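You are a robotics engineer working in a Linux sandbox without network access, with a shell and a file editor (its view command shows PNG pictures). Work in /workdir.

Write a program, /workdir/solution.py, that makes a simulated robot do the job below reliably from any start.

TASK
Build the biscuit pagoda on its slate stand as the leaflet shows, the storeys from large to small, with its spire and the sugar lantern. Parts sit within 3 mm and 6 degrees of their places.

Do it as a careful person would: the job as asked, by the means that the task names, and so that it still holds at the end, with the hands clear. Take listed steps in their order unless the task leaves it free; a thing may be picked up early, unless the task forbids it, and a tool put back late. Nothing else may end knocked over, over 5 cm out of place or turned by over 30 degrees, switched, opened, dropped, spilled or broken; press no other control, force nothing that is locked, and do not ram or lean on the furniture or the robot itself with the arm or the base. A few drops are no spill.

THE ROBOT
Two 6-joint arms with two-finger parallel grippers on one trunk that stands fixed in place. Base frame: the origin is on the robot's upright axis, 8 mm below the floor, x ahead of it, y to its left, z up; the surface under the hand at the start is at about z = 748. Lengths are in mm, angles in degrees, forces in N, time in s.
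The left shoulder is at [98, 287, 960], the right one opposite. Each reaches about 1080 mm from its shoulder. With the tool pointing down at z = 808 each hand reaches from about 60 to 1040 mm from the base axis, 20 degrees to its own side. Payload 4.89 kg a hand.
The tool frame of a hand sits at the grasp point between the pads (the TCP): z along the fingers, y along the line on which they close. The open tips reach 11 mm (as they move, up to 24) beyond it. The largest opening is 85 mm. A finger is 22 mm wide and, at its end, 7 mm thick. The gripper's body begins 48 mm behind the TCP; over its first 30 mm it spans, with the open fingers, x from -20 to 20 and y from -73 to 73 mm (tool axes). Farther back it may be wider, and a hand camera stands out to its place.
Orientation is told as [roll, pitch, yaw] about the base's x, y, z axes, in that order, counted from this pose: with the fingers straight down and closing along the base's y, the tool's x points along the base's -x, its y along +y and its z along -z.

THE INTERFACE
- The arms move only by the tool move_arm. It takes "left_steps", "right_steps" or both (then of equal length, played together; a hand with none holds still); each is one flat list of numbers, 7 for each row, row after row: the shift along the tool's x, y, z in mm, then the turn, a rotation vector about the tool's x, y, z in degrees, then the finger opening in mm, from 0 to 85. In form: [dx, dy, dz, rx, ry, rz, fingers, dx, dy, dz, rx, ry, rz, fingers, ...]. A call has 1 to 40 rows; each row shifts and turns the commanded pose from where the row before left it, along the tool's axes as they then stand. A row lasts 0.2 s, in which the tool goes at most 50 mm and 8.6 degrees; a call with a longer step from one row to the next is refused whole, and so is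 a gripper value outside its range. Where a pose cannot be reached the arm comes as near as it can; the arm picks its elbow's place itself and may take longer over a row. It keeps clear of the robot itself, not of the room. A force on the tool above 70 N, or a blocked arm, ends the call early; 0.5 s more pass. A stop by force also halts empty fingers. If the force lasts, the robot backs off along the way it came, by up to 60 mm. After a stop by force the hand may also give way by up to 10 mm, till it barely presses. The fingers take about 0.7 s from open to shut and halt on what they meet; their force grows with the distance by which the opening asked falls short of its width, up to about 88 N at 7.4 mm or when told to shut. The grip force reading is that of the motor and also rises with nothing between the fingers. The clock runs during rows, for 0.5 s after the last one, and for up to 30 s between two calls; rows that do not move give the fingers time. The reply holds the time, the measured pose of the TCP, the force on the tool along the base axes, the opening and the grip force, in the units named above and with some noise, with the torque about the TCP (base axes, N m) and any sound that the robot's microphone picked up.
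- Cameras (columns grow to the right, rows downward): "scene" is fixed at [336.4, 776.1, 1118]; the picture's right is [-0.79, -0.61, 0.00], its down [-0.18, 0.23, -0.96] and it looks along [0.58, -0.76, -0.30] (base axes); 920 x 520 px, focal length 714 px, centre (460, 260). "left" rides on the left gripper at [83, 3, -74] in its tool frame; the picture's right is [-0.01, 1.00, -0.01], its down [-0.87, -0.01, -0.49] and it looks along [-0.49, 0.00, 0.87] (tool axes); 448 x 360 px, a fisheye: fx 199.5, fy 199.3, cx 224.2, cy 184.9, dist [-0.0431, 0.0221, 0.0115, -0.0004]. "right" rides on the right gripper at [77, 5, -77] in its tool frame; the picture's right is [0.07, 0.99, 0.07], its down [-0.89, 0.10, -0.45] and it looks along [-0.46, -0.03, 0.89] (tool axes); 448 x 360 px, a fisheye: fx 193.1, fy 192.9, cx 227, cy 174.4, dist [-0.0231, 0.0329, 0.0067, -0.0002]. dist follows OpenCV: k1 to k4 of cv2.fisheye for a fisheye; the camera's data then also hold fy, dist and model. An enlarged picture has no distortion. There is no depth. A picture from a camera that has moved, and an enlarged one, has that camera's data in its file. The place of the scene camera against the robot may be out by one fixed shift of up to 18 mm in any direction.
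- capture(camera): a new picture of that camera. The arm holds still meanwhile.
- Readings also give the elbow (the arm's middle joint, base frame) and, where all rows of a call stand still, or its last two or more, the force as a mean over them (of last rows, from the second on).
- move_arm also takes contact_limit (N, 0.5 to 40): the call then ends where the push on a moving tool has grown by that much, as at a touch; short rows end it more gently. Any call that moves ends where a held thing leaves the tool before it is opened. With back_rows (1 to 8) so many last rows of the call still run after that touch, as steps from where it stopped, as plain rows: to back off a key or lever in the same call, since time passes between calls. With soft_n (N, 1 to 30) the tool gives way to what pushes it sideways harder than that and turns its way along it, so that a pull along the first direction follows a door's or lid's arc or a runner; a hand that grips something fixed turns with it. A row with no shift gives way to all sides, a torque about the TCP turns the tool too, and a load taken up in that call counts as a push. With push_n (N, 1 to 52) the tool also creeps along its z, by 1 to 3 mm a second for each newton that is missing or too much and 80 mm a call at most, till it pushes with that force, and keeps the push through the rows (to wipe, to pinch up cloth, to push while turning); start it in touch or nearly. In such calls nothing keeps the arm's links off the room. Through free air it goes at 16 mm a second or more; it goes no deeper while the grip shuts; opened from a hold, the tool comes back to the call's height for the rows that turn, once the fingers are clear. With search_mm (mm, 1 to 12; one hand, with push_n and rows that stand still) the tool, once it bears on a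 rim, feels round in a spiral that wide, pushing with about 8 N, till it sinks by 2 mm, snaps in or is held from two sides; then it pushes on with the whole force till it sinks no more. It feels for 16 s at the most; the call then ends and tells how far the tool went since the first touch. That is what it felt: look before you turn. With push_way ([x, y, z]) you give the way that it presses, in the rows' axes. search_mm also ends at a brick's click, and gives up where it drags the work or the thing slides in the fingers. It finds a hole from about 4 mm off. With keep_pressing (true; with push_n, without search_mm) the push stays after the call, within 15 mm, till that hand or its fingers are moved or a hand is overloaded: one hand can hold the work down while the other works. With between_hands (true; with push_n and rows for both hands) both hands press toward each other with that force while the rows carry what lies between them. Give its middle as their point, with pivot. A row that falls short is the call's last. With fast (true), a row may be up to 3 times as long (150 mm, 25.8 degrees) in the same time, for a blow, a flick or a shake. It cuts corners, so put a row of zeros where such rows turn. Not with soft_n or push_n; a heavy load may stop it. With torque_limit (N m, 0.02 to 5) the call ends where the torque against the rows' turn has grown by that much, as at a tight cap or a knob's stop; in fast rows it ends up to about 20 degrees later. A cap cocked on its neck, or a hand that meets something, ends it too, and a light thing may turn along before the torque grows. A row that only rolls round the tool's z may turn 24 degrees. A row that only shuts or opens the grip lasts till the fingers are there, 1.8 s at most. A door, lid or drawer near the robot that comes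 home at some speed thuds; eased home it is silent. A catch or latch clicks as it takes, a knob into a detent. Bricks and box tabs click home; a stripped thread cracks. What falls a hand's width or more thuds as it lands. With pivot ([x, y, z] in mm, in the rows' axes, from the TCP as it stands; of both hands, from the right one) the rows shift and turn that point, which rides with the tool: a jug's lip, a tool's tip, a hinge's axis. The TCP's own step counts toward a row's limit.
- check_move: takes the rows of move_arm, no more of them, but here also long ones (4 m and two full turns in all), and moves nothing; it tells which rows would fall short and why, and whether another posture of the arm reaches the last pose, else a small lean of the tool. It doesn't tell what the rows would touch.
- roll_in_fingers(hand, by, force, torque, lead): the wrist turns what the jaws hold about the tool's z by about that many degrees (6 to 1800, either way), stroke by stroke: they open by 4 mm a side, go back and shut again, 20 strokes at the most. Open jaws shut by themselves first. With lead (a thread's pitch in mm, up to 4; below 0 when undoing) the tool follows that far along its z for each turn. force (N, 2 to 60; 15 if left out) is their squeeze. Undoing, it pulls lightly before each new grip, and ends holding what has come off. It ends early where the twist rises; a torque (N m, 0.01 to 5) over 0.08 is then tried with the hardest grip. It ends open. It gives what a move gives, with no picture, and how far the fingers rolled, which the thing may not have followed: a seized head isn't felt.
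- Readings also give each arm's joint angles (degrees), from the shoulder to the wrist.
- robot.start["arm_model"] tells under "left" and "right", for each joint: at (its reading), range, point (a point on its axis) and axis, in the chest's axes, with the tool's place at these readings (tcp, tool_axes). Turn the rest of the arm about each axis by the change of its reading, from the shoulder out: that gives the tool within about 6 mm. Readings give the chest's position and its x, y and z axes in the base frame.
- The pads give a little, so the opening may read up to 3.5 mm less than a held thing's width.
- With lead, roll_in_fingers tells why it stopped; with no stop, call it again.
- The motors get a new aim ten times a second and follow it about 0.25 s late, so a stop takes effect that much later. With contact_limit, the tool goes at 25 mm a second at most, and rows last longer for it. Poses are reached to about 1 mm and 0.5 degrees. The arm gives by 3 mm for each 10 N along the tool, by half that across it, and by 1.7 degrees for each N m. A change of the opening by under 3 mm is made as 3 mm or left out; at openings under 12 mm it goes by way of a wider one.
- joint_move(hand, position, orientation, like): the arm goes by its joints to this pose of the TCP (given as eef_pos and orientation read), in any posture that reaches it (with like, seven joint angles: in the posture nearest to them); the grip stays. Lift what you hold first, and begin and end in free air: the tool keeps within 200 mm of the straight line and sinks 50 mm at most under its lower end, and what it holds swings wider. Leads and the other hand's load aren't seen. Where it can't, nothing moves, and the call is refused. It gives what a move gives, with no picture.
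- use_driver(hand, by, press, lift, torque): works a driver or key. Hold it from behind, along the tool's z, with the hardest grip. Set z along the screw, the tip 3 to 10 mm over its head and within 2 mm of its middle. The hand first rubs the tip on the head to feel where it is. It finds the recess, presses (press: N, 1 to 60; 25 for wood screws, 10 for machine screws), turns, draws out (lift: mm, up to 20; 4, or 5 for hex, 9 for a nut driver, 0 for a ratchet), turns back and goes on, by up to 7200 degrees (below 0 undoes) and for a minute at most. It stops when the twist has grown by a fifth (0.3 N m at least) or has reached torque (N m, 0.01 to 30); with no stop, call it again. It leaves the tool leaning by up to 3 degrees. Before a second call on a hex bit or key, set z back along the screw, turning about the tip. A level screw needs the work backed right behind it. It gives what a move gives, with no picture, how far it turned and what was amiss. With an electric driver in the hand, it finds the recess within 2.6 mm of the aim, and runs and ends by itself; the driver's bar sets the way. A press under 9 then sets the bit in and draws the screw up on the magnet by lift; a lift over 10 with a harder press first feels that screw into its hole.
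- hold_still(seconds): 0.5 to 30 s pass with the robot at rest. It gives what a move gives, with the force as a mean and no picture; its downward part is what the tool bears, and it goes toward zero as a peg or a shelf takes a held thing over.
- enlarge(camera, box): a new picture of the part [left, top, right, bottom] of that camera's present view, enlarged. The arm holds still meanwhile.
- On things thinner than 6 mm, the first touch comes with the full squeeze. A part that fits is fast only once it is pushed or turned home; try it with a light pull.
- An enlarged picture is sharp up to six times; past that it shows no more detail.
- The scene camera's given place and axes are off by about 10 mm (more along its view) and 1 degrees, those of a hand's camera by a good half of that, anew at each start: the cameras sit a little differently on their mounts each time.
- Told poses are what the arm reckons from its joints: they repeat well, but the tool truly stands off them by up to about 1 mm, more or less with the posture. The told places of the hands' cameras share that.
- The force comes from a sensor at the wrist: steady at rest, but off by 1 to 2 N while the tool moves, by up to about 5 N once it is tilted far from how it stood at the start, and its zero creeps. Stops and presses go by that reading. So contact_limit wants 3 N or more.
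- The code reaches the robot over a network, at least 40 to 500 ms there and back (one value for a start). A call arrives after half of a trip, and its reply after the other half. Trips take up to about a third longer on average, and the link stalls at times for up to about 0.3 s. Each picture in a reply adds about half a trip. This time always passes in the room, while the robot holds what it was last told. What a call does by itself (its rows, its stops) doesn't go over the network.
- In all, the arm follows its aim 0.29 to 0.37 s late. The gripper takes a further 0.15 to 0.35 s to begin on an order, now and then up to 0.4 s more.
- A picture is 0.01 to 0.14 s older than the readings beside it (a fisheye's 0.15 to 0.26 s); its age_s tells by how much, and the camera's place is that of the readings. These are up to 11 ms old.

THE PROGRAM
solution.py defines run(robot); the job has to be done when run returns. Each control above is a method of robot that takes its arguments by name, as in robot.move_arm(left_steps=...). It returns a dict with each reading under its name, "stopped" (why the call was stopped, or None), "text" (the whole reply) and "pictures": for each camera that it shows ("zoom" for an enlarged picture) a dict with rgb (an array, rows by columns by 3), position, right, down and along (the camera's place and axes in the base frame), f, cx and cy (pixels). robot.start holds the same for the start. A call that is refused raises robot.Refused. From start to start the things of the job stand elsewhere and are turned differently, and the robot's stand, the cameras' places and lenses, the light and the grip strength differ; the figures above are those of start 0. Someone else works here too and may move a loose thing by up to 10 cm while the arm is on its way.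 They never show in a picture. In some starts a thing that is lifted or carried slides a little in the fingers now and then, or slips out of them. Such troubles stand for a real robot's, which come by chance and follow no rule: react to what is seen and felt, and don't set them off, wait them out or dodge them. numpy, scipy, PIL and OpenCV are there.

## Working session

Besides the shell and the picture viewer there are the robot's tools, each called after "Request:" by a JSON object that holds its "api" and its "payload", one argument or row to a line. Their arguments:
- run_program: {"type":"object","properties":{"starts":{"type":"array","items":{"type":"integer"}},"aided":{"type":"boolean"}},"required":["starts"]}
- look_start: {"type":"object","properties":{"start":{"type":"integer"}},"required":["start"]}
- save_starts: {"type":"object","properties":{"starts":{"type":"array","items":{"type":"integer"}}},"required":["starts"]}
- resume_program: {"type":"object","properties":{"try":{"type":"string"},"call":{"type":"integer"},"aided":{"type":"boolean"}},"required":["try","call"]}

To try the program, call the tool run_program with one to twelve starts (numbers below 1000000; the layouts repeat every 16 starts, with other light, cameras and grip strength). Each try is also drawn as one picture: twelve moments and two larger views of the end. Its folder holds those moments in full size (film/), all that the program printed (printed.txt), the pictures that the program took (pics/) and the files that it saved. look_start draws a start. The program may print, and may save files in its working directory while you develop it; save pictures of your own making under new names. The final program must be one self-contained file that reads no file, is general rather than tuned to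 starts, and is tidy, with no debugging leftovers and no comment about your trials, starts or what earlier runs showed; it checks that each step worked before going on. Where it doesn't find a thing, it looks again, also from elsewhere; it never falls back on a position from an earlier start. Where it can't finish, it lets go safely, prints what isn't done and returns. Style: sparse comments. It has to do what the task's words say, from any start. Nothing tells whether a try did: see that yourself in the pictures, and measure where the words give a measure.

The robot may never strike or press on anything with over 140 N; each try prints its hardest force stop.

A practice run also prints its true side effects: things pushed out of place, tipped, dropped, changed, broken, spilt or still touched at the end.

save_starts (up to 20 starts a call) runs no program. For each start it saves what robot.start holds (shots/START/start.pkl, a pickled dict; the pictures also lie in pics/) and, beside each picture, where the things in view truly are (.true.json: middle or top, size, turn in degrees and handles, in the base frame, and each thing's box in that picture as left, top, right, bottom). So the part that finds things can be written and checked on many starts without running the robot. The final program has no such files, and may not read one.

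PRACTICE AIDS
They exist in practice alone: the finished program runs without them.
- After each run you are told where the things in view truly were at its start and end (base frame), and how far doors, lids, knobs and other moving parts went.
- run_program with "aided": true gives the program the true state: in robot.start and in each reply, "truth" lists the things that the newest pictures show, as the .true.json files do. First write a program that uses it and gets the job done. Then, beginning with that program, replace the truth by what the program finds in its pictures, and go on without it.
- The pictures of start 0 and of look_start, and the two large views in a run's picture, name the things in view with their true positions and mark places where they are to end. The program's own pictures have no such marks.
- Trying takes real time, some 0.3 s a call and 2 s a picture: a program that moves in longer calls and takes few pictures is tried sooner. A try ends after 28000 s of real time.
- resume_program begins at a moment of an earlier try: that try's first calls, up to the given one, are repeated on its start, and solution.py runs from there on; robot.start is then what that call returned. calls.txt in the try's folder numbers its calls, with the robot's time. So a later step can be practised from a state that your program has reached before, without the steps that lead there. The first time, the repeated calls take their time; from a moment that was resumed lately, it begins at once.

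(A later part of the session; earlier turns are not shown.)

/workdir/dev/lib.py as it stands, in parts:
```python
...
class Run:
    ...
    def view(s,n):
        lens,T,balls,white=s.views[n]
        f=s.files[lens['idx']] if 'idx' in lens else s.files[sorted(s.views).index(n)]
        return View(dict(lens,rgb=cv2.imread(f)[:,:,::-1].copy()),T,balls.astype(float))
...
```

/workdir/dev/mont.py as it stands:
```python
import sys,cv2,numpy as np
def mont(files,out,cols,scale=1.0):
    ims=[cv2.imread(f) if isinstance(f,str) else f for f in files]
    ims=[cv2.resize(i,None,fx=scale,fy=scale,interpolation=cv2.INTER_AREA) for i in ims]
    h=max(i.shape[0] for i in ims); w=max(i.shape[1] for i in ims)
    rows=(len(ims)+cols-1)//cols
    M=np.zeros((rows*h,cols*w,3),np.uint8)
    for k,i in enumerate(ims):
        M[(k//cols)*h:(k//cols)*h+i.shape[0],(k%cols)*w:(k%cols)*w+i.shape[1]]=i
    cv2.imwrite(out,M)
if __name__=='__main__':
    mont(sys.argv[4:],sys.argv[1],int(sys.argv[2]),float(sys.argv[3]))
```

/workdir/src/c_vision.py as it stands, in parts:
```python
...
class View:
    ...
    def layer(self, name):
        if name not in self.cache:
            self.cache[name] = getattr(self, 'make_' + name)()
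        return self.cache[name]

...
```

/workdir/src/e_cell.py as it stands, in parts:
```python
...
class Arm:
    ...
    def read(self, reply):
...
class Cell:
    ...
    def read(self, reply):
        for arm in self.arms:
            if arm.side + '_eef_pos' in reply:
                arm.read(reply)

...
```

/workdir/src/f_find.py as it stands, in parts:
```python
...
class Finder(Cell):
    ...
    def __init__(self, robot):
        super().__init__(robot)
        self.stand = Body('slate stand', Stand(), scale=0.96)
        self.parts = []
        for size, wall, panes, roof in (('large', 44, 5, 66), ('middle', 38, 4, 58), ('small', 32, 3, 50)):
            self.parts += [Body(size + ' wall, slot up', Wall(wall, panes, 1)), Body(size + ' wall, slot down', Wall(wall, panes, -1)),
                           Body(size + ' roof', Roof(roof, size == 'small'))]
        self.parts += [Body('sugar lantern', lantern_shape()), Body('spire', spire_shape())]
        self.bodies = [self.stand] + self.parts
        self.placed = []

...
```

Request:
{"api": "run_program", "payload": {
  "starts": [18,24,29,30],
  "aided": true
}}

```text
start 18: the program ran to its end; ended at 405 s after 195 calls; force stops 0; side effects: none; picture: runs/008_start18/film.png
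truly, at the start (base frame, mm): slate pagoda stand middle [904.0, 81.0, 758.0], turned -16.0 degrees; large wall biscuit middle [934.0, 183.0, 780.0], turned 156.0 degrees; large chocolate roof middle [938.0, -187.0, 759.0], turned -108.0 degrees; large wall biscuit middle [897.0, 394.0, 780.0], turned 156.0 degrees; middle wall biscuit middle [860.0, 314.0, 780.0], turned 156.0 degrees; small wall biscuit middle [824.0, 233.0, 780.0], turned -25.0 degrees; middle chocolate roof middle [920.0, -325.0, 759.0], turned -108.0 degrees; small wall biscuit middle [970.0, 264.0, 780.0], turned 156.0 degrees; small chocolate roof middle [776.0, -180.0, 759.0], turned -102.0 degrees; middle wall biscuit middle [1007.0, 344.0, 780.0], turned 156.0 degrees; gilded chocolate spire middle [629.0, -330.0, 743.0], turned 77.0 degrees; sugar lantern middle [780.0, -471.0, 766.0], turned 38.0 degrees; biscuit holder middle [915.0, 289.0, 754.0], turned -24.0 degrees; ornament holder middle [777.0, -303.0, 755.0], turned -95.0 degrees
truly, at the end (base frame, mm): slate pagoda stand middle [904.0, 81.0, 758.0], turned -16.0 degrees; large wall biscuit middle [934.0, 183.0, 780.0], turned 156.0 degrees; large chocolate roof middle [938.0, -187.0, 759.0], turned -108.0 degrees; large wall biscuit middle [897.0, 394.0, 780.0], turned 156.0 degrees; middle wall biscuit middle [860.0, 314.0, 780.0], turned 156.0 degrees; small wall biscuit middle [824.0, 233.0, 780.0], turned -25.0 degrees; middle chocolate roof middle [920.0, -325.0, 759.0], turned -108.0 degrees; small wall biscuit middle [970.0, 264.0, 780.0], turned 156.0 degrees; small chocolate roof middle [776.0, -180.0, 759.0], turned -102.0 degrees; middle wall biscuit middle [1007.0, 344.0, 780.0], turned 156.0 degrees; gilded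 chocolate spire middle [629.0, -330.0, 743.0], turned 77.0 degrees; sugar lantern middle [780.0, -471.0, 766.0], turned 38.0 degrees; ornament holder middle [777.0, -303.0, 755.0], turned -95.0 degrees; biscuit holder middle [915.0, 289.0, 754.0], turned -24.0 degrees; white prep board middle [882.0, 28.0, 741.0], turned -95.0 degrees
missing [] cpu 50.648862765

start 24: the program ran to its end; ended at 854 s after 371 calls; force stops 0; side effects: none; picture: runs/008_start24/film.png
truly, at the start (base frame, mm): slate pagoda stand middle [814.0, -18.0, 765.0], turned 9.0 degrees; large wall biscuit middle [991.0, 316.0, 788.0], turned -108.0 degrees; large chocolate roof middle [919.0, -191.0, 766.0], turned 86.0 degrees; large wall biscuit middle [775.0, 252.0, 788.0], turned -108.0 degrees; middle wall biscuit middle [864.0, 223.0, 788.0], turned -108.0 degrees; small wall biscuit middle [952.0, 195.0, 788.0], turned -108.0 degrees; middle chocolate roof middle [907.0, -342.0, 766.0], turned -83.0 degrees; small wall biscuit middle [903.0, 344.0, 788.0], turned -108.0 degrees; small chocolate roof middle [768.0, -189.0, 766.0], turned 82.0 degrees; middle wall biscuit middle [815.0, 373.0, 788.0], turned -108.0 degrees; gilded chocolate spire middle [604.0, -280.0, 749.0], turned -91.0 degrees; sugar lantern middle [766.0, -233.0, 778.0], turned 2.0 degrees; biscuit holder middle [883.0, 284.0, 760.0], turned 72.0 degrees; ornament holder middle [767.0, -317.0, 762.0], turned -94.0 degrees; white prep board middle [868.0, 14.0, 748.0], turned -94.0 degrees
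truly, at the end (base frame, mm): slate pagoda stand middle [814.0, -18.0, 765.0], turned 9.0 degrees; large wall biscuit middle [991.0, 316.0, 788.0], turned -108.0 degrees; large chocolate roof middle [919.0, -191.0, 766.0], turned 86.0 degrees; large wall biscuit middle [775.0, 252.0, 788.0], turned -108.0 degrees; middle wall biscuit middle [864.0, 223.0, 788.0], turned -108.0 degrees; small wall biscuit middle [952.0, 195.0, 788.0], turned -108.0 degrees; middle chocolate roof middle [907.0, -342.0, 766.0], turned -83.0 degrees; small wall biscuit middle [903.0, 344.0, 788.0], turned -108.0 degrees; small chocolate roof middle [768.0, -189.0, 766.0], turned 82.0 degrees; middle wall biscuit middle [815.0, 373.0, 788.0], turned -108.0 degrees; gilded chocolate spire middle [604.0, -280.0, 749.0], turned -91.0 degrees; sugar lantern middle [766.0, -233.0, 778.0], turned 2.0 degrees; ornament holder middle [767.0, -317.0, 762.0], turned -94.0 degrees; white prep board middle [868.0, 14.0, 748.0], turned -94.0 degrees; biscuit holder middle [883.0, 284.0, 760.0], turned 72.0 degrees
missing [] cpu 225.637324921

start 29: the program ran to its end; ended at 474 s after 219 calls; force stops 0; side effects: none; picture: runs/008_start29/film.png
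truly, at the start (base frame, mm): slate pagoda stand middle [874.0, 74.0, 770.0], turned 171.0 degrees; large wall biscuit middle [916.0, 443.0, 791.0], turned -74.0 degrees; large chocolate roof middle [949.0, -104.0, 771.0], turned -172.0 degrees; large wall biscuit middle [780.0, 280.0, 791.0], turned -74.0 degrees; middle wall biscuit middle [864.0, 303.0, 791.0], turned -74.0 degrees; small wall biscuit middle [949.0, 327.0, 791.0], turned 106.0 degrees; middle chocolate roof middle [963.0, -251.0, 771.0], turned 160.0 degrees; small wall biscuit middle [832.0, 419.0, 791.0], turned -74.0 degrees; small chocolate roof middle [798.0, -87.0, 771.0], turned 71.0 degrees; middle wall biscuit middle [747.0, 395.0, 791.0], turned -74.0 degrees; gilded chocolate spire middle [748.0, -250.0, 795.0], turned -16.0 degrees; sugar lantern middle [1050.0, -249.0, 790.0], turned 10.0 degrees; ornament holder middle [806.0, -245.0, 767.0], turned -86.0 degrees; biscuit holder middle [848.0, 361.0, 765.0], turned 106.0 degrees
truly, at the end (base frame, mm): slate pagoda stand middle [874.0, 74.0, 770.0], turned 171.0 degrees; large wall biscuit middle [916.0, 443.0, 791.0], turned -74.0 degrees; large chocolate roof middle [949.0, -104.0, 771.0], turned -172.0 degrees; large wall biscuit middle [780.0, 280.0, 791.0], turned -74.0 degrees; middle wall biscuit middle [864.0, 303.0, 791.0], turned -74.0 degrees; small wall biscuit middle [949.0, 327.0, 791.0], turned 106.0 degrees; middle chocolate roof middle [963.0, -251.0, 771.0], turned 160.0 degrees; small wall biscuit middle [832.0, 419.0, 791.0], turned -74.0 degrees; small chocolate roof middle [798.0, -87.0, 771.0], turned 71.0 degrees; middle wall biscuit middle [747.0, 395.0, 791.0], turned -74.0 degrees; gilded chocolate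 spire middle [748.0, -250.0, 795.0], turned -16.0 degrees; sugar lantern middle [1050.0, -249.0, 790.0], turned 10.0 degrees; biscuit holder middle [848.0, 361.0, 765.0], turned 106.0 degrees; white prep board middle [863.0, 93.0, 753.0], turned -86.0 degrees; ornament holder middle [806.0, -245.0, 767.0], turned -86.0 degrees; leaflet middle [1184.0, 19.0, 880.0], turned -89.0 degrees
missing [] cpu 78.305838259

start 30: the program ran to its end; ended at 466 s after 207 calls; force stops 0; side effects: none; picture: runs/008_start30/film.png
truly, at the start (base frame, mm): slate pagoda stand middle [732.0, 31.0, 769.0], turned -151.0 degrees; large wall biscuit middle [752.0, 282.0, 790.0], turned 76.0 degrees; large chocolate roof middle [936.0, -159.0, 769.0], turned 178.0 degrees; large wall biscuit middle [956.0, 359.0, 790.0], turned 76.0 degrees; middle wall biscuit middle [869.0, 380.0, 790.0], turned 77.0 degrees; small wall biscuit middle [782.0, 402.0, 790.0], turned 76.0 degrees; middle chocolate roof middle [935.0, -293.0, 769.0], turned 86.0 degrees; small wall biscuit middle [840.0, 261.0, 790.0], turned 76.0 degrees; small chocolate roof middle [761.0, -153.0, 769.0], turned -66.0 degrees; middle wall biscuit middle [927.0, 239.0, 790.0], turned 76.0 degrees; gilded chocolate spire middle [634.0, -243.0, 753.0], turned -88.0 degrees; sugar lantern middle [663.0, -264.0, 760.0], turned -90.0 degrees; ornament holder middle [779.0, -298.0, 765.0], turned -89.0 degrees; biscuit holder middle [854.0, 320.0, 764.0], turned -104.0 degrees; white prep board middle [847.0, 53.0, 751.0], turned -89.0 degrees
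truly, at the end (base frame, mm): slate pagoda stand middle [732.0, 31.0, 769.0], turned -151.0 degrees; large wall biscuit middle [752.0, 282.0, 790.0], turned 76.0 degrees; large chocolate roof middle [936.0, -159.0, 769.0], turned 178.0 degrees; large wall biscuit middle [956.0, 359.0, 790.0], turned 76.0 degrees; middle wall biscuit middle [869.0, 380.0, 790.0], turned 77.0 degrees; small wall biscuit middle [782.0, 402.0, 790.0], turned 76.0 degrees; middle chocolate roof middle [935.0, -293.0, 769.0], turned 86.0 degrees; small wall biscuit middle [840.0, 261.0, 790.0], turned 76.0 degrees; small chocolate roof middle [761.0, -153.0, 769.0], turned -66.0 degrees; middle wall biscuit middle [927.0, 239.0, 790.0], turned 76.0 degrees; gilded chocolate spire middle [634.0, -243.0, 753.0], turned -88.0 degrees; sugar lantern middle [663.0, -264.0, 760.0], turned -90.0 degrees; biscuit holder middle [854.0, 320.0, 764.0], turned -104.0 degrees; white prep board middle [847.0, 53.0, 751.0], turned -89.0 degrees; ornament holder middle [779.0, -298.0, 765.0], turned -89.0 degrees; leaflet middle [1152.0, 106.0, 878.0], turned -87.0 degrees
missing [] cpu 101.182362119
```

```bash
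cd /workdir; for d in runs/008_start24 runs/008_start18; do echo $d; grep -E "ranked|examine|SETBACK" $d/log.txt | grep -v "^.*< examine" | sed -e 's/ wall, slot / /g; s/(large.*//; s/(middle.*//; s/(small.*//' | cut -c1-170; done
```

```text
runs/008_start24
[96 161] > examine [ 755.   -180.    758.29] 
[102 171]   ranked [99, 102] small roof 0.71; middle roof 0.21; large roof 0.20 [ 767.33 -189.37  753.48] [ 0.03 -0.12 82.33]
[102 171]   ranked [99, 102] small roof 0.71; middle roof 0.27; large roof 0.21 [ 767.34 -189.37  753.47] [ 0.03 -0.12 82.33]
[102 171]   ranked [99, 102] small roof 0.69; middle roof 0.16; large roof 0.16 [ 767.35 -189.37  753.47] [ -0.12  -0.04 172.32]
[102 171]   ranked [99, 102] small roof 0.71; middle roof 0.26; large roof 0.24 [ 767.34 -189.37  753.47] [ -0.12  -0.03 172.33]
[105 207]   ranked [99, 102, 105] small roof 0.69; middle roof 0.27; large roof 0.22 [ 767.34 -189.39  753.64] [ 0.07 -0.14 82.31]
[105 207] > examine [ 895.   -350.    758.29] 
[111 219]   ranked [108, 111] middle roof 0.85; middle roof 0.84; large roof 0.52; large roof 0.21 [ 906.59 -342.69  753.7 ] [0.24 0.04 6.57]
[111 219]   ranked [108, 111] middle roof 0.84; large roof 0.53 [ 906.59 -342.67  753.69] [0.24 0.04 6.57]
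[114 228]   ranked [108, 111, 114] middle roof 0.85; large roof 0.52 [ 906.69 -342.6   753.62] [0.17 0.01 6.54]
[114 228] > examine [ 895.   -180.    763.29] 
[120 240]   ranked [117, 120] large roof 0.91; large roof 0.91; large roof 0.90; large roof 0.90; large roof 0.89 [ 918.84 -191.59  753.45] [-0.06 -0.1  85.51]
[120 240]   ranked [117, 120] large roof 0.91 [ 918.85 -191.57  753.44] [-0.06 -0.1  85.52]
[123 249]   ranked [117, 120, 123] large roof 0.88 [ 918.98 -191.51  753.55] [-0.01 -0.08 85.54]
[123 249] > examine [770.   240.   768.29] 
[129 259]   ranked [126, 129] large up 0.89; large down 0.79; middle up 0.69; middle down 0.60; small up 0.35; small down 0.32 [775.16 251.24 787.27] [-0.21 -0.07 72.05]
[129 259]   ranked [126, 129] large up 0.90; large down 0.80; middle up 0.70; small up 0.69; middle down 0.60; small down 0.57 [775.16 251.23 787.27] [-0.21 -0.06 72.05]
[132 271]   ranked [126, 129, 132] large up 0.88; large down 0.81; middle up 0.67; small up 0.67; middle down 0.58; small down 0.56 [775.2  251.38 787.39] [-0.23 -0.08 72
[132 271] > examine [810.   360.   768.29] 
[138 283]   ranked [135, 138] middle up 0.94; middle down 0.86; large down 0.68; small down 0.68; small up 0.59 [814.68 372.45 787.37] [-0.1   0.04 71.76]
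[138 283]   ranked [135, 138] middle up 0.95; middle down 0.88; small up 0.76; large down 0.65; small down 0.68 [814.66 372.42 787.43] [-0.25  0.08 71.65]
[141 294]   ranked [135, 138, 141] middle up 0.93; middle down 0.85; small up 0.72; large down 0.61; small down 0.63 [814.65 372.26 787.49] [-0.11  0.1  71.78]
[141 294] > examine [860.   210.   768.29] 
[147 306]   ranked [144, 147] middle down 0.92; small down 0.69; large down 0.63; small up 0.55 [863.46 222.47 787.62] [-0.26 -0.12 72.12]
[147 306]   ranked [144, 147] middle down 0.92; small down 0.68; large down 0.63; small up 0.54 [863.47 222.47 787.59] [-0.25 -0.12 72.12]
[150 316]   ranked [144, 147, 150] middle down 0.92; small down 0.69; large down 0.63; small up 0.57 [863.55 222.53 787.49] [-0.26 -0.08 72.05]
[150 316] > examine [945.   180.   773.29] 
[156 327]   ranked [153, 156] small up 0.89; small down 0.79; large down 0.27 [952.02 193.48 787.27] [-0.56 -0.04 72.08]
[156 327]   ranked [153, 156] small up 0.90; small down 0.80; large down 0.35 [952.02 193.48 787.27] [-0.55 -0.04 72.08]
[159 336]   ranked [153, 156, 159] small up 0.90; small down 0.79; large down 0.40 [952.12 193.59 787.31] [-0.52 -0.1  72.08]
[159 336] > examine [900.   335.   768.29] 
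[165 346]   ranked [162, 165] small down 0.89; small down 0.87; large down 0.27; large down 0.25 [903.03 343.37 787.53] [-0.24  0.03 71.95]
[165 346]   ranked [162, 165] small down 0.88; large down 0.49 [903.04 343.35 787.49] [-0.23  0.03 71.95]
[168 356]   ranked [162, 165, 168] small down 0.88; large down 0.50 [903.06 343.47 787.46] [-0.24  0.03 71.91]
[168 356] > examine [ 765.   -355.    763.29] 
[174 367]   ranked [171, 174] large down 0.08; large down 0.06; large down 0.05; large down 0.04; large down 0.03 [ 756.72 -334.11  773.47] [-2.9   3.16 81.88]
[174 367]   ranked [171, 174] large down 0.08 [ 756.71 -334.12  773.46] [-2.82  3.15 81.9 ]
[174 367]   ranked [171, 174] large down 0.06; large down 0.05; large down 0.05; large down 0.05; large down 0.02 [ 751.37 -329.25  778.54] [91.74  0.64 87.42]
[174 367]   ranked [171, 174] large down 0.06 [ 751.31 -329.33  778.6 ] [91.87  0.65 87.37]
[174 367]   ranked [171, 174] large down 0.10; large down 0.10; large down 0.09; large down 0.09; large down 0.08 [ 763.07 -331.56  786.76] [ 53.48  -3.79 -98.98]
[174 367]   ranked [171, 174] large down 0.12 [ 766.08 -330.5   784.63] [  53.9    -7.28 -103.73]
[174 367]   ranked [171, 174] large down 0.07; large down 0.06; large down 0.06; large down 0.05; large down 0.05 [ 753.32 -329.21  785.35] [ 0.02  4.44 86.13]
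[174 367]   ranked [171, 174] large down 0.08 [ 753.42 -329.03  785.31] [-0.28  4.53 86.15]
[174 367] > examine [980.   295.   783.29] 
[180 392]   ranked [177, 180] large down 0.88; large down 0.88; large down 0.53; large down 0.40; large down 0.33 [991.44 314.64 787.59] [-0.02  0.   72.  ]
[180 392]   ranked [177, 180] large down 0.89 [991.45 314.64 787.59] [-0.01  0.   72.  ]
[183 401]   ranked [177, 180, 183] large down 0.90 [991.47 314.58 787.54] [-0.03  0.01 71.97]
[183 401] > examine [ 625.   -280.    753.29] (sugar lantern, spire)
[189 412]   ranked [186, 189] spire 0.76; spire 0.74; sugar lantern 0.26; sugar lantern 0.22 [ 641.78 -282.34  755.  ] [ 98.12   6.11 -91.9 ]
[189 412]   ranked [186, 189] spire 0.76; sugar lantern 0.19 [ 641.79 -282.35  754.99] [ 98.1    6.11 -91.91]
[192 424]   ranked [186, 189, 192] spire 0.75; sugar lantern 0.24 [ 641.62 -282.5   754.95] [ 98.07   6.11 -91.93]
[192 424] > examine [ 590.   -585.    808.29] (sugar lantern)
[198 437]   ranked [195, 198] sugar lantern 0.08; sugar lantern 0.06; sugar lantern 0.04; sugar lantern 0.04; sugar lantern 0.03 [ 655.67 -566.19  838.36] [ 92.46   8.14 
[198 437]   ranked [195, 198] sugar lantern 0.14 [ 651.09 -565.81  836.22] [ 82.5    1.91 -50.47]
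[198 437]   ranked [195, 198] sugar lantern 0.18; sugar lantern 0.09; sugar lantern 0.09; sugar lantern 0.06; sugar lantern 0.06 [ 644.6  -567.67  819.09] [ 57.04  -7.07 
[198 437]   ranked [195, 198] sugar lantern 0.18 [ 644.54 -567.62  819.17] [ 57.13  -7.02 -47.79]
[198 437] > examine [ 575.   -580.    763.29] (sugar lantern)
[204 453]   ranked [201, 204] sugar lantern 0.04; sugar lantern 0.03; sugar lantern 0.02; sugar lantern 0.02; sugar lantern 0.01 [ 559.45 -511.32  729.21] [ 80.49   7.86 
[204 453]   ranked [201, 204] sugar lantern 0.05 [ 559.34 -511.44  729.42] [ 80.84   7.92 -16.38]
[204 453]   ranked [201, 204] sugar lantern 0.13; sugar lantern 0.12; sugar lantern 0.06; sugar lantern 0.04; sugar lantern 0.02 [ 573.59 -534.42  709.03] [ 50.23   0.39 
[204 453]   ranked [201, 204] sugar lantern 0.15 [ 569.37 -532.79  701.3 ] [ 48.18   7.23 -49.01]
[204 453] > examine [ 595.   -610.    803.29] (sugar lantern)
[210 469]   ranked [207, 210] sugar lantern 0.04; sugar lantern 0.04; sugar lantern 0.03; sugar lantern 0.03; sugar lantern 0.03 [ 613.17 -625.18  773.2 ] [ 86.21  -0.01 
[210 469]   ranked [207, 210] sugar lantern 0.04 [ 613.47 -625.    772.95] [ 86.13  -0.   167.95]
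[210 469]   ranked [207, 210] sugar lantern 0.13; sugar lantern 0.12; sugar lantern 0.11; sugar lantern 0.11; sugar lantern 0.05 [ 635.03 -566.99  752.9 ] [ 52.28  -1.04 
[210 469]   ranked [207, 210] sugar lantern 0.13 [ 635.63 -567.9   753.75] [ 53.01  -1.7  -55.09]
[210 469] > examine [ 565.   -525.    773.29] (sugar lantern)
[216 486]   ranked [213, 216] sugar lantern 0.02; sugar lantern 0.02; sugar lantern 0.01; sugar lantern 0.01; sugar lantern 0.01 [ 545.1  -486.12  743.27] [87.87 -0.06 -1
[216 486]   ranked [213, 216] sugar lantern 0.02 [ 545.99 -486.07  742.17] [88.41 -0.07 -1.64]
[216 486]   ranked [213, 216] sugar lantern 0.08; sugar lantern 0.07; sugar lantern 0.04; sugar lantern 0.02; sugar lantern 0.02 [ 561.24 -522.99  715.22] [ 37.14   0.79 
[216 486]   ranked [213, 216] sugar lantern 0.08 [ 561.12 -523.16  714.96] [ 36.65   0.59 -51.49]
[216 486] > examine [560.   105.   793.29] (sugar lantern)
[222 503]   ranked [219, 222] sugar lantern 0.06; sugar lantern 0.05; sugar lantern 0.03; sugar lantern 0.03; sugar lantern 0.02 [579.43 174.01 761.56] [ 82.8   -5.55 -21
[222 503]   ranked [219, 222] sugar lantern 0.07 [579.48 173.81 761.44] [ 82.18  -5.6  -21.64]
[222 503]   ranked [219, 222] sugar lantern 0.11; sugar lantern 0.10; sugar lantern 0.10; sugar lantern 0.10; sugar lantern 0.07 [574.62 165.58 761.34] [ 62.49  -0.62 -30
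[222 503]   ranked [219, 222] sugar lantern 0.12 [574.47 170.7  761.76] [ 60.97  -0.88 -31.84]
[222 503] > examine [ 575.   -600.    748.29] (sugar lantern)
[228 520]   ranked [225, 228] sugar lantern 0.04; sugar lantern 0.03; sugar lantern 0.03; sugar lantern 0.02; sugar lantern 0.02 [ 572.93 -532.92  764.24] [85.59 -2.84 -5
[228 520]   ranked [225, 228] sugar lantern 0.05 [ 572.88 -532.91  764.3 ] [85.65 -2.84 -5.35]
[228 520]   ranked [225, 228] sugar lantern 0.11; sugar lantern 0.09; sugar lantern 0.07; sugar lantern 0.07; sugar lantern 0.05 [ 618.85 -567.07  713.48] [ 41.99  -0.03 
[228 520]   ranked [225, 228] sugar lantern 0.10 [ 618.89 -566.7   713.63] [ 42.3    0.22 -51.78]
[228 520] > examine [ 570.   -555.    763.29] (sugar lantern)
[234 536]   ranked [231, 234] sugar lantern 0.11; sugar lantern 0.05; sugar lantern 0.04; sugar lantern 0.04; sugar lantern 0.01 [ 557.77 -558.71  787.73] [82.49  6.26 74
[234 536]   ranked [231, 234] sugar lantern 0.12 [ 557.79 -558.76  787.7 ] [82.45  6.27 74.84]
[234 536]   ranked [231, 234] sugar lantern 0.09; sugar lantern 0.05; sugar lantern 0.04; sugar lantern 0.03; sugar lantern 0.01 [ 619.53 -602.93  759.76] [  50.93   -1.1
[234 536]   ranked [231, 234] sugar lantern 0.10 [ 619.33 -603.02  759.75] [  50.88   -1.32 -138.31]
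[234 536] > examine [ 625.   -630.    753.29] (sugar lantern)
[240 552]   ranked [237, 240] sugar lantern 0.08; sugar lantern 0.08; sugar lantern 0.07; sugar lantern 0.05; sugar lantern 0.03 [ 675.93 -559.76  742.57] [ 83.84   1.67 
[240 552]   ranked [237, 240] sugar lantern 0.09 [ 677.91 -559.42  741.68] [ 83.74  -2.27 -34.45]
[240 552]   ranked [237, 240] sugar lantern 0.14; sugar lantern 0.13; sugar lantern 0.13; sugar lantern 0.11; sugar lantern 0.07 [ 683.89 -581.72  728.66] [ 64.69  -0.92 
[240 552]   ranked [237, 240] sugar lantern 0.12 [ 683.89 -582.12  728.84] [ 64.7   -1.1  -56.34]
[240 552] > examine [ 580.   -600.    788.29] (sugar lantern)
[246 568]   ranked [243, 246] sugar lantern 0.27; sugar lantern 0.27; sugar lantern 0.27; sugar lantern 0.26; sugar lantern 0.23 [ 648.34 -613.82  809.13] [ 79.63   0.88 
[246 568]   ranked [243, 246] sugar lantern 0.27 [ 648.3  -613.87  809.15] [ 79.6    0.86 -89.82]
[246 568]   ranked [243, 246] sugar lantern 0.28; sugar lantern 0.28; sugar lantern 0.24; sugar lantern 0.24; sugar lantern 0.24 [ 638.19 -632.86  803.69] [  70.92   -0.4
[246 568]   ranked [243, 246] sugar lantern 0.29 [ 635.58 -630.19  807.11] [  73.19   -4.37 -123.67]
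[246 568] > examine [ 620.   -620.    798.29] (sugar lantern)
[252 583]   ranked [249, 252] sugar lantern 0.27; sugar lantern 0.26; sugar lantern 0.25; sugar lantern 0.22; sugar lantern 0.21 [ 682.28 -629.76  822.13] [ 87.32  -1.74 
[252 583]   ranked [249, 252] sugar lantern 0.28 [ 682.35 -629.3   822.43] [ 87.66  -1.72 -95.79]
[252 583]   ranked [249, 252] sugar lantern 0.27; sugar lantern 0.24; sugar lantern 0.24; sugar lantern 0.24; sugar lantern 0.24 [ 596.04 -612.77  836.39] [105.96   3.09 
[252 583]   ranked [249, 252] sugar lantern 0.27 [ 595.98 -613.07  836.34] [105.98   3.03  71.92]
[252 583] > examine [ 580.   -625.    753.29] (sugar lantern)
[258 599]   ranked [255, 258] sugar lantern 0.03; sugar lantern 0.03; sugar lantern 0.03; sugar lantern 0.03; sugar lantern 0.02 [ 605.35 -647.38  719.32] [  78.6    -1.8
[258 599]   ranked [255, 258] sugar lantern 0.04 [ 605.16 -647.37  719.16] [  78.06   -1.9  -110.58]
[258 599]   ranked [255, 258] sugar lantern 0.15; sugar lantern 0.06; sugar lantern 0.05; sugar lantern 0.04; sugar lantern 0.03 [ 639.34 -584.25  699.86] [ 53.49  -1.26 
[258 599]   ranked [255, 258] sugar lantern 0.15 [ 639.4  -584.26  699.81] [ 53.45  -1.33 -68.61]
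[258 599] > examine [ 600.   -645.    793.29] (sugar lantern)
[264 615]   ranked [261, 264] sugar lantern 0.28; sugar lantern 0.25; sugar lantern 0.24; sugar lantern 0.24; sugar lantern 0.21 [ 640.47 -657.65  821.14] [  89.99    0.2
[264 615]   ranked [261, 264] sugar lantern 0.30 [ 640.5  -657.77  821.11] [  90.1     0.22 -109.43]
[264 615]   ranked [261, 264] sugar lantern 0.27; sugar lantern 0.26; sugar lantern 0.25; sugar lantern 0.22; sugar lantern 0.16 [ 644.38 -678.07  798.88] [  78.01    3.7
[264 615]   ranked [261, 264] sugar lantern 0.29 [ 644.36 -678.12  798.87] [  78.      3.71 -110.17]
[264 615] > examine [ 660.   -655.    783.29] (sugar lantern)
[270 631]   ranked [267, 270] sugar lantern 0.11; sugar lantern 0.10; sugar lantern 0.08; sugar lantern 0.08; sugar lantern 0.06 [ 729.96 -680.68  806.42] [ 85.94  -0.08 
[270 631]   ranked [267, 270] sugar lantern 0.09 [ 728.98 -681.65  805.2 ] [ 84.45  -0.18 -90.54]
[270 631]   ranked [267, 270] sugar lantern 0.18; sugar lantern 0.11; sugar lantern 0.11; sugar lantern 0.10; sugar lantern 0.06 [ 730.29 -686.4   790.95] [ 65.19  -3.77 
[270 631]   ranked [267, 270] sugar lantern 0.18 [ 730.62 -686.06  791.12] [ 65.43  -3.63 -95.23]
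[314 702] > examine [565.   105.   803.29] (sugar lantern)
[320 713]   ranked [317, 320] sugar lantern 0.04; sugar lantern 0.04; sugar lantern 0.04; sugar lantern 0.03; sugar lantern 0.02 [562.46 172.19 799.66] [ 85.23  -0.07 -25
[320 713]   ranked [317, 320] sugar lantern 0.04 [562.07 172.4  799.45] [ 85.09  -0.03 -24.62]
[320 713]   ranked [317, 320] sugar lantern 0.09; sugar lantern 0.08; sugar lantern 0.08; sugar lantern 0.07; sugar lantern 0.06 [563.78 155.77 759.97] [ 38.86  -7.36 -16
[320 713]   ranked [317, 320] sugar lantern 0.09 [563.76 156.05 760.07] [ 39.18  -7.23 -15.96]
[320 713] > examine [570.   130.   808.29] (sugar lantern)
[326 729]   ranked [323, 326] sugar lantern 0.14; sugar lantern 0.12; sugar lantern 0.12; sugar lantern 0.11; sugar lantern 0.10 [580.11 122.49 829.71] [  86.79   -0.02 -
[326 729]   ranked [323, 326] sugar lantern 0.14 [579.99 121.6  829.94] [  87.25   -0.06 -121.21]
[326 729]   ranked [323, 326] sugar lantern 0.16; sugar lantern 0.14; sugar lantern 0.14; sugar lantern 0.14; sugar lantern 0.14 [584.47 140.09 827.02] [  82.03    5.48 -
[326 729]   ranked [323, 326] sugar lantern 0.17 [584.49 140.18 827.04] [  82.09    5.5  -103.91]
[326 729] > examine [575.   565.   803.29] (sugar lantern)
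[332 746]   ranked [329, 332] sugar lantern 0.02; sugar lantern 0.02; sugar lantern 0.01; sugar lantern 0.01; sugar lantern 0.00 [602.91 532.62 829.8 ] [ 89.57  -0.05 -97
[332 746]   ranked [329, 332] sugar lantern 0.02 [602.79 532.55 829.97] [ 89.77  -0.05 -97.45]
[332 746]   ranked [329, 332] sugar lantern 0.03; sugar lantern 0.02; sugar lantern 0.02; sugar lantern 0.01; sugar lantern 0.01 [590.06 529.85 801.39] [  52.41   -0.18 -
[332 746]   ranked [329, 332] sugar lantern 0.03 [590.12 529.64 801.5 ] [  52.52   -0.27 -109.09]
[332 746] > examine [560.    80.   803.29] (sugar lantern)
[338 763]   ranked [335, 338] sugar lantern 0.14; sugar lantern 0.11; sugar lantern 0.10; sugar lantern 0.07; sugar lantern 0.06 [553.74  30.34 800.98] [  75.83   -3.36 -
[338 763]   ranked [335, 338] sugar lantern 0.17 [550.62  31.21 791.44] [  62.3    -2.36 -150.79]
[338 763]   ranked [335, 338] sugar lantern 0.15; sugar lantern 0.15; sugar lantern 0.14; sugar lantern 0.13; sugar lantern 0.10 [546.99  48.54 788.17] [  38.14    7.67 -
[338 763]   ranked [335, 338] sugar lantern 0.15 [546.7   48.71 788.18] [  38.2     7.43 -148.82]
[338 763] > examine [550.   550.   788.29] (sugar lantern)
[344 781]   ranked [341, 344] sugar lantern 0.15; sugar lantern 0.14; sugar lantern 0.13; sugar lantern 0.13; sugar lantern 0.11 [617.89 594.39 783.39] [ 94.85  -2.58 -68
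[344 781]   ranked [341, 344] sugar lantern 0.17 [617.9  594.34 783.38] [ 94.84  -2.58 -68.44]
[344 781]   ranked [341, 344] sugar lantern 0.20; sugar lantern 0.18; sugar lantern 0.18; sugar lantern 0.16; sugar lantern 0.15 [599.95 583.42 748.82] [ 50.07   1.56 -50
[344 781]   ranked [341, 344] sugar lantern 0.22 [600.69 583.01 748.2 ] [ 49.94   0.97 -51.06]
[344 781] > examine [555.   540.   808.29] (sugar lantern)
[350 796]   ranked [347, 350] sugar lantern 0.25; sugar lantern 0.23; sugar lantern 0.23; sugar lantern 0.21; sugar lantern 0.20 [516.9  465.54 816.17] [ 93.41  -6.83 162
[350 796]   ranked [347, 350] sugar lantern 0.24 [517.09 465.65 816.02] [ 93.17  -6.85 162.9 ]
[350 796]   ranked [347, 350] sugar lantern 0.23; sugar lantern 0.21; sugar lantern 0.21; sugar lantern 0.18; sugar lantern 0.15 [533.99 466.57 817.21] [110.7   -2.34 167
[350 796]   ranked [347, 350] sugar lantern 0.24 [533.96 466.66 817.44] [111.07  -2.34 167.04]
[350 796] > examine [570.   155.   808.29] (sugar lantern)
[356 812]   ranked [353, 356] sugar lantern 0.12; sugar lantern 0.09; sugar lantern 0.09; sugar lantern 0.08; sugar lantern 0.05 [583.62 178.78 829.21] [ 88.41   1.45 -71
[356 812]   ranked [353, 356] sugar lantern 0.12 [583.64 178.63 829.11] [ 88.34   1.45 -71.11]
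[356 812]   ranked [353, 356] sugar lantern 0.17; sugar lantern 0.16; sugar lantern 0.15; sugar lantern 0.14; sugar lantern 0.08 [602.33 124.   804.29] [  63.42    5.   -
[356 812]   ranked [353, 356] sugar lantern 0.18 [602.38 123.98 804.26] [  63.47    5.02 -119.32]
[356 812] > examine [560.    55.   803.29] (sugar lantern)
[362 827]   ranked [359, 362] sugar lantern 0.12; sugar lantern 0.12; sugar lantern 0.11; sugar lantern 0.10; sugar lantern 0.07 [543.02 -14.32 811.47] [  88.84    0.06 -
[362 827]   ranked [359, 362] sugar lantern 0.12 [544.03 -13.99 812.96] [  90.37    0.07 -165.35]
[362 827]   ranked [359, 362] sugar lantern 0.16; sugar lantern 0.14; sugar lantern 0.11; sugar lantern 0.11; sugar lantern 0.09 [548.65  -7.58 794.39] [  66.79   -1.96 -
[362 827]   ranked [359, 362] sugar lantern 0.17 [548.57  -7.5  794.47] [  66.76   -1.98 -159.21]
[362 827] > examine [ 780.   -245.    763.29] (sugar lantern)
[368 842]   ranked [365, 368] sugar lantern 0.26; sugar lantern 0.25; sugar lantern 0.23; sugar lantern 0.22; sugar lantern 0.17 [ 773.52 -192.84  780.65] [ 85.92   1.8  
[368 842]   ranked [365, 368] sugar lantern 0.27 [ 773.5  -192.85  780.66] [ 85.93   1.8  -18.02]
[368 842]   ranked [365, 368] sugar lantern 0.73; sugar lantern 0.73; sugar lantern 0.73; sugar lantern 0.73; sugar lantern 0.72 [ 764.92 -258.4   757.78] [ 50.28   3.42 
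[368 842]   ranked [365, 368] sugar lantern 0.74 [ 764.95 -258.38  757.74] [ 50.23   3.43 174.98]
[371 854]   ranked [365, 368, 371] sugar lantern 0.79 [ 765.01 -258.36  757.66] [ 50.13   3.46 175.02]
runs/008_start18
[96 165] > examine [ 775.   -180.    751.92] 
[102 176]   ranked [99, 102] small roof 0.92; middle roof 0.21; large roof 0.21 [ 776.08 -180.89  747.06] [-0.05 -0.16 77.76]
[102 176]   ranked [99, 102] small roof 0.92; middle roof 0.30; large roof 0.28 [ 776.1  -180.91  747.06] [-0.06 -0.16 77.75]
[105 186]   ranked [99, 102, 105] small roof 0.83; middle roof 0.32; large roof 0.30 [ 776.1  -180.77  746.83] [-0.02 -0.18 77.8 ]
[105 186] > examine [ 915.   -330.    751.92] 
[111 198]   ranked [108, 111] middle roof 0.85; middle roof 0.85; large roof 0.32; large roof 0.25 [ 918.94 -324.66  747.18] [ 0.01 -0.08 72.03]
[111 198]   ranked [108, 111] middle roof 0.85; large roof 0.53 [ 918.97 -324.68  747.14] [ 0.   -0.08 72.03]
[114 207]   ranked [108, 111, 114] middle roof 0.84; large roof 0.53 [ 919.31 -324.9   747.02] [-0.01 -0.17 71.97]
[114 207] > examine [ 920.   -185.    756.92] 
[120 219]   ranked [117, 120] large roof 0.88; large roof 0.88; large roof 0.88; large roof 0.87; large roof 0.87 [ 938.09 -187.97  747.08] [-0.04 -0.15 71.99]
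[120 219]   ranked [117, 120] large roof 0.88 [ 938.11 -187.96  747.06] [-0.04 -0.16 71.99]
[123 228]   ranked [117, 120, 123] large roof 0.88 [ 937.97 -187.77  747.01] [-0.02 -0.11 72.  ]
[123 228] > examine [815.   235.   766.92] 
[129 238]   ranked [126, 129] small up 0.87; small down 0.78; middle up 0.56; middle down 0.38; large down 0.34; large up 0.30 [823.66 232.88 779.33] [  0.21   0.07 154.5
[129 238]   ranked [126, 129] small up 0.87; small down 0.78; middle up 0.56; large up 0.51; middle down 0.48; large down 0.43 [823.66 232.9  779.34] [  0.21   0.07 154.5
[132 251]   ranked [126, 129, 132] small up 0.89; small down 0.79; middle up 0.57; large up 0.51; middle down 0.49; large down 0.44 [823.51 232.96 779.48] [  0.1    0.04 
[132 251] > examine [845.   320.   766.92] 
[138 265]   ranked [135, 138] middle down 0.93; middle up 0.82; small down 0.68; large down 0.62; large up 0.58 [860.12 313.44 779.31] [  0.04   0.01 155.6 ]
[138 265]   ranked [135, 138] middle down 0.93; middle up 0.82; small down 0.68; large down 0.62; large up 0.56 [860.12 313.44 779.32] [  0.04   0.01 155.6 ]
[141 276]   ranked [135, 138, 141] middle down 0.93; middle up 0.82; small down 0.68; large down 0.63; large up 0.54 [860.01 313.51 779.48] [ -0.05  -0.02 155.57]
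[141 276] > examine [880.   400.   771.92] 
[147 288]   ranked [144, 147] large up 0.90; large down 0.81; middle up 0.67; small down 0.40 [896.79 394.35 779.46] [ -0.19   0.05 155.5 ]
[147 288]   ranked [144, 147] large up 0.90; large down 0.81; middle up 0.71; small down 0.57 [896.76 394.35 779.49] [ -0.2    0.05 155.5 ]
[150 299]   ranked [144, 147, 150] large up 0.91; large down 0.83; middle up 0.68; small down 0.53 [896.82 394.23 779.55] [ -0.02   0.   155.56]
[150 299] > examine [925.   185.   761.92] 
[156 311]   ranked [153, 156] large down 0.92; middle up 0.63; small down 0.60 [933.69 183.12 779.64] [  0.12  -0.03 155.55]
[156 311]   ranked [153, 156] large down 0.92; middle up 0.63; small down 0.65 [933.69 183.14 779.65] [  0.12  -0.03 155.54]
[159 321]   ranked [153, 156, 159] large down 0.93; small down 0.67; middle up 0.62 [933.73 183.   779.49] [  0.02  -0.01 155.55]
[159 321] > examine [965.   265.   766.92] 
[165 333]   ranked [162, 165] small down 0.92; small down 0.91; middle up 0.40; middle up 0.34 [970.5  263.29 779.34] [ -0.04  -0.01 155.65]
[165 333]   ranked [162, 165] small down 0.92; middle up 0.49 [970.49 263.31 779.35] [ -0.03  -0.01 155.66]
[168 342]   ranked [162, 165, 168] small down 0.92; middle up 0.50 [970.41 263.42 779.38] [ -0.11  -0.   155.64]
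[168 342] > examine [995.   350.   771.92] 
[174 354]   ranked [171, 174] middle up 0.93; middle up 0.92; middle up 0.92; middle up 0.48; middle up 0.37 [1006.92  344.19  779.35] [ -0.24  -0.   155.65]
[174 354]   ranked [171, 174] middle up 0.93 [1006.94  344.19  779.31] [ -0.24  -0.   155.65]
[177 362]   ranked [171, 174, 177] middle up 0.92 [1007.11  344.08  779.38] [ -0.07   0.01 155.63]
[177 362] > examine [ 645.   -335.    746.92] (sugar lantern, spire)
[183 373]   ranked [180, 183] spire 0.73; spire 0.52; sugar lantern 0.22; sugar lantern 0.20 [ 662.31 -342.35  746.79] [  96.21   -1.   -109.14]
[183 373]   ranked [180, 183] spire 0.75; sugar lantern 0.18 [ 662.3  -342.38  746.82] [  96.24   -1.   -109.17]
[186 383]   ranked [180, 183, 186] spire 0.76; sugar lantern 0.19 [ 662.45 -342.12  746.59] [  96.15   -4.92 -109.46]
[186 383] > examine [ 780.   -470.    771.92] (sugar lantern)
[192 395]   ranked [189, 192] sugar lantern 0.87; sugar lantern 0.20; sugar lantern 0.18; sugar lantern 0.17; sugar lantern 0.10 [ 779.86 -470.82  734.82] [ 0.08 -0.21  4
[192 395]   ranked [189, 192] sugar lantern 0.88 [ 779.87 -470.81  734.81] [ 0.08 -0.21  4.76]
[195 404]   ranked [189, 192, 195] sugar lantern 0.88 [ 779.63 -470.94  734.84] [-0.03 -0.08  4.75]
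```

```bash
cd /workdir; for d in runs/008_start29 runs/008_start30; do grep -E "> examine.*(sugar|spire)" $d/log.txt | cut -c1-80; done; cat > dev/t2.py <<'E'
exec(open('/workdir/dev/lib.py').read())
ims=[]
for d in ['008_start24','008_start30']:
    r=Run(d); ns=[n for n in sorted(r.views) if r.views[n][0].get('model')=='fisheye'][1:8]
    for n in ns[1:]:
        v=r.view(n); ims.append(v.rgb[0:290,:,::-1].copy())
        m=np.dstack([v.rgb.mean(2)*0.3,v.layer('gold')*255,v.layer('amber')*255]).astype(np.uint8); ims.append(m[0:290])
mont(ims,'/workdir/pics/m1.png',4,0.8)
E
python dev/t2.py
```

```text
[177 362] > examine [ 745.   -250.    773.66] (sugar lantern, spire)
[186 384] > examine [ 815.   -275.    768.66] (sugar lantern)
[192 395] > examine [ 660.   -640.    788.66] (sugar lantern)
[198 413] > examine [ 635.   -640.    788.66] (sugar lantern)
[204 430] > examine [ 615.   -630.    798.66] (sugar lantern)
[210 446] > examine [1050.   -250.    793.66] (sugar lantern)
[189 418] > examine [ 655.   -245.    761.94] (sugar lantern, spire)
[198 441] > examine [ 630.   -245.    751.94] (spire)
```

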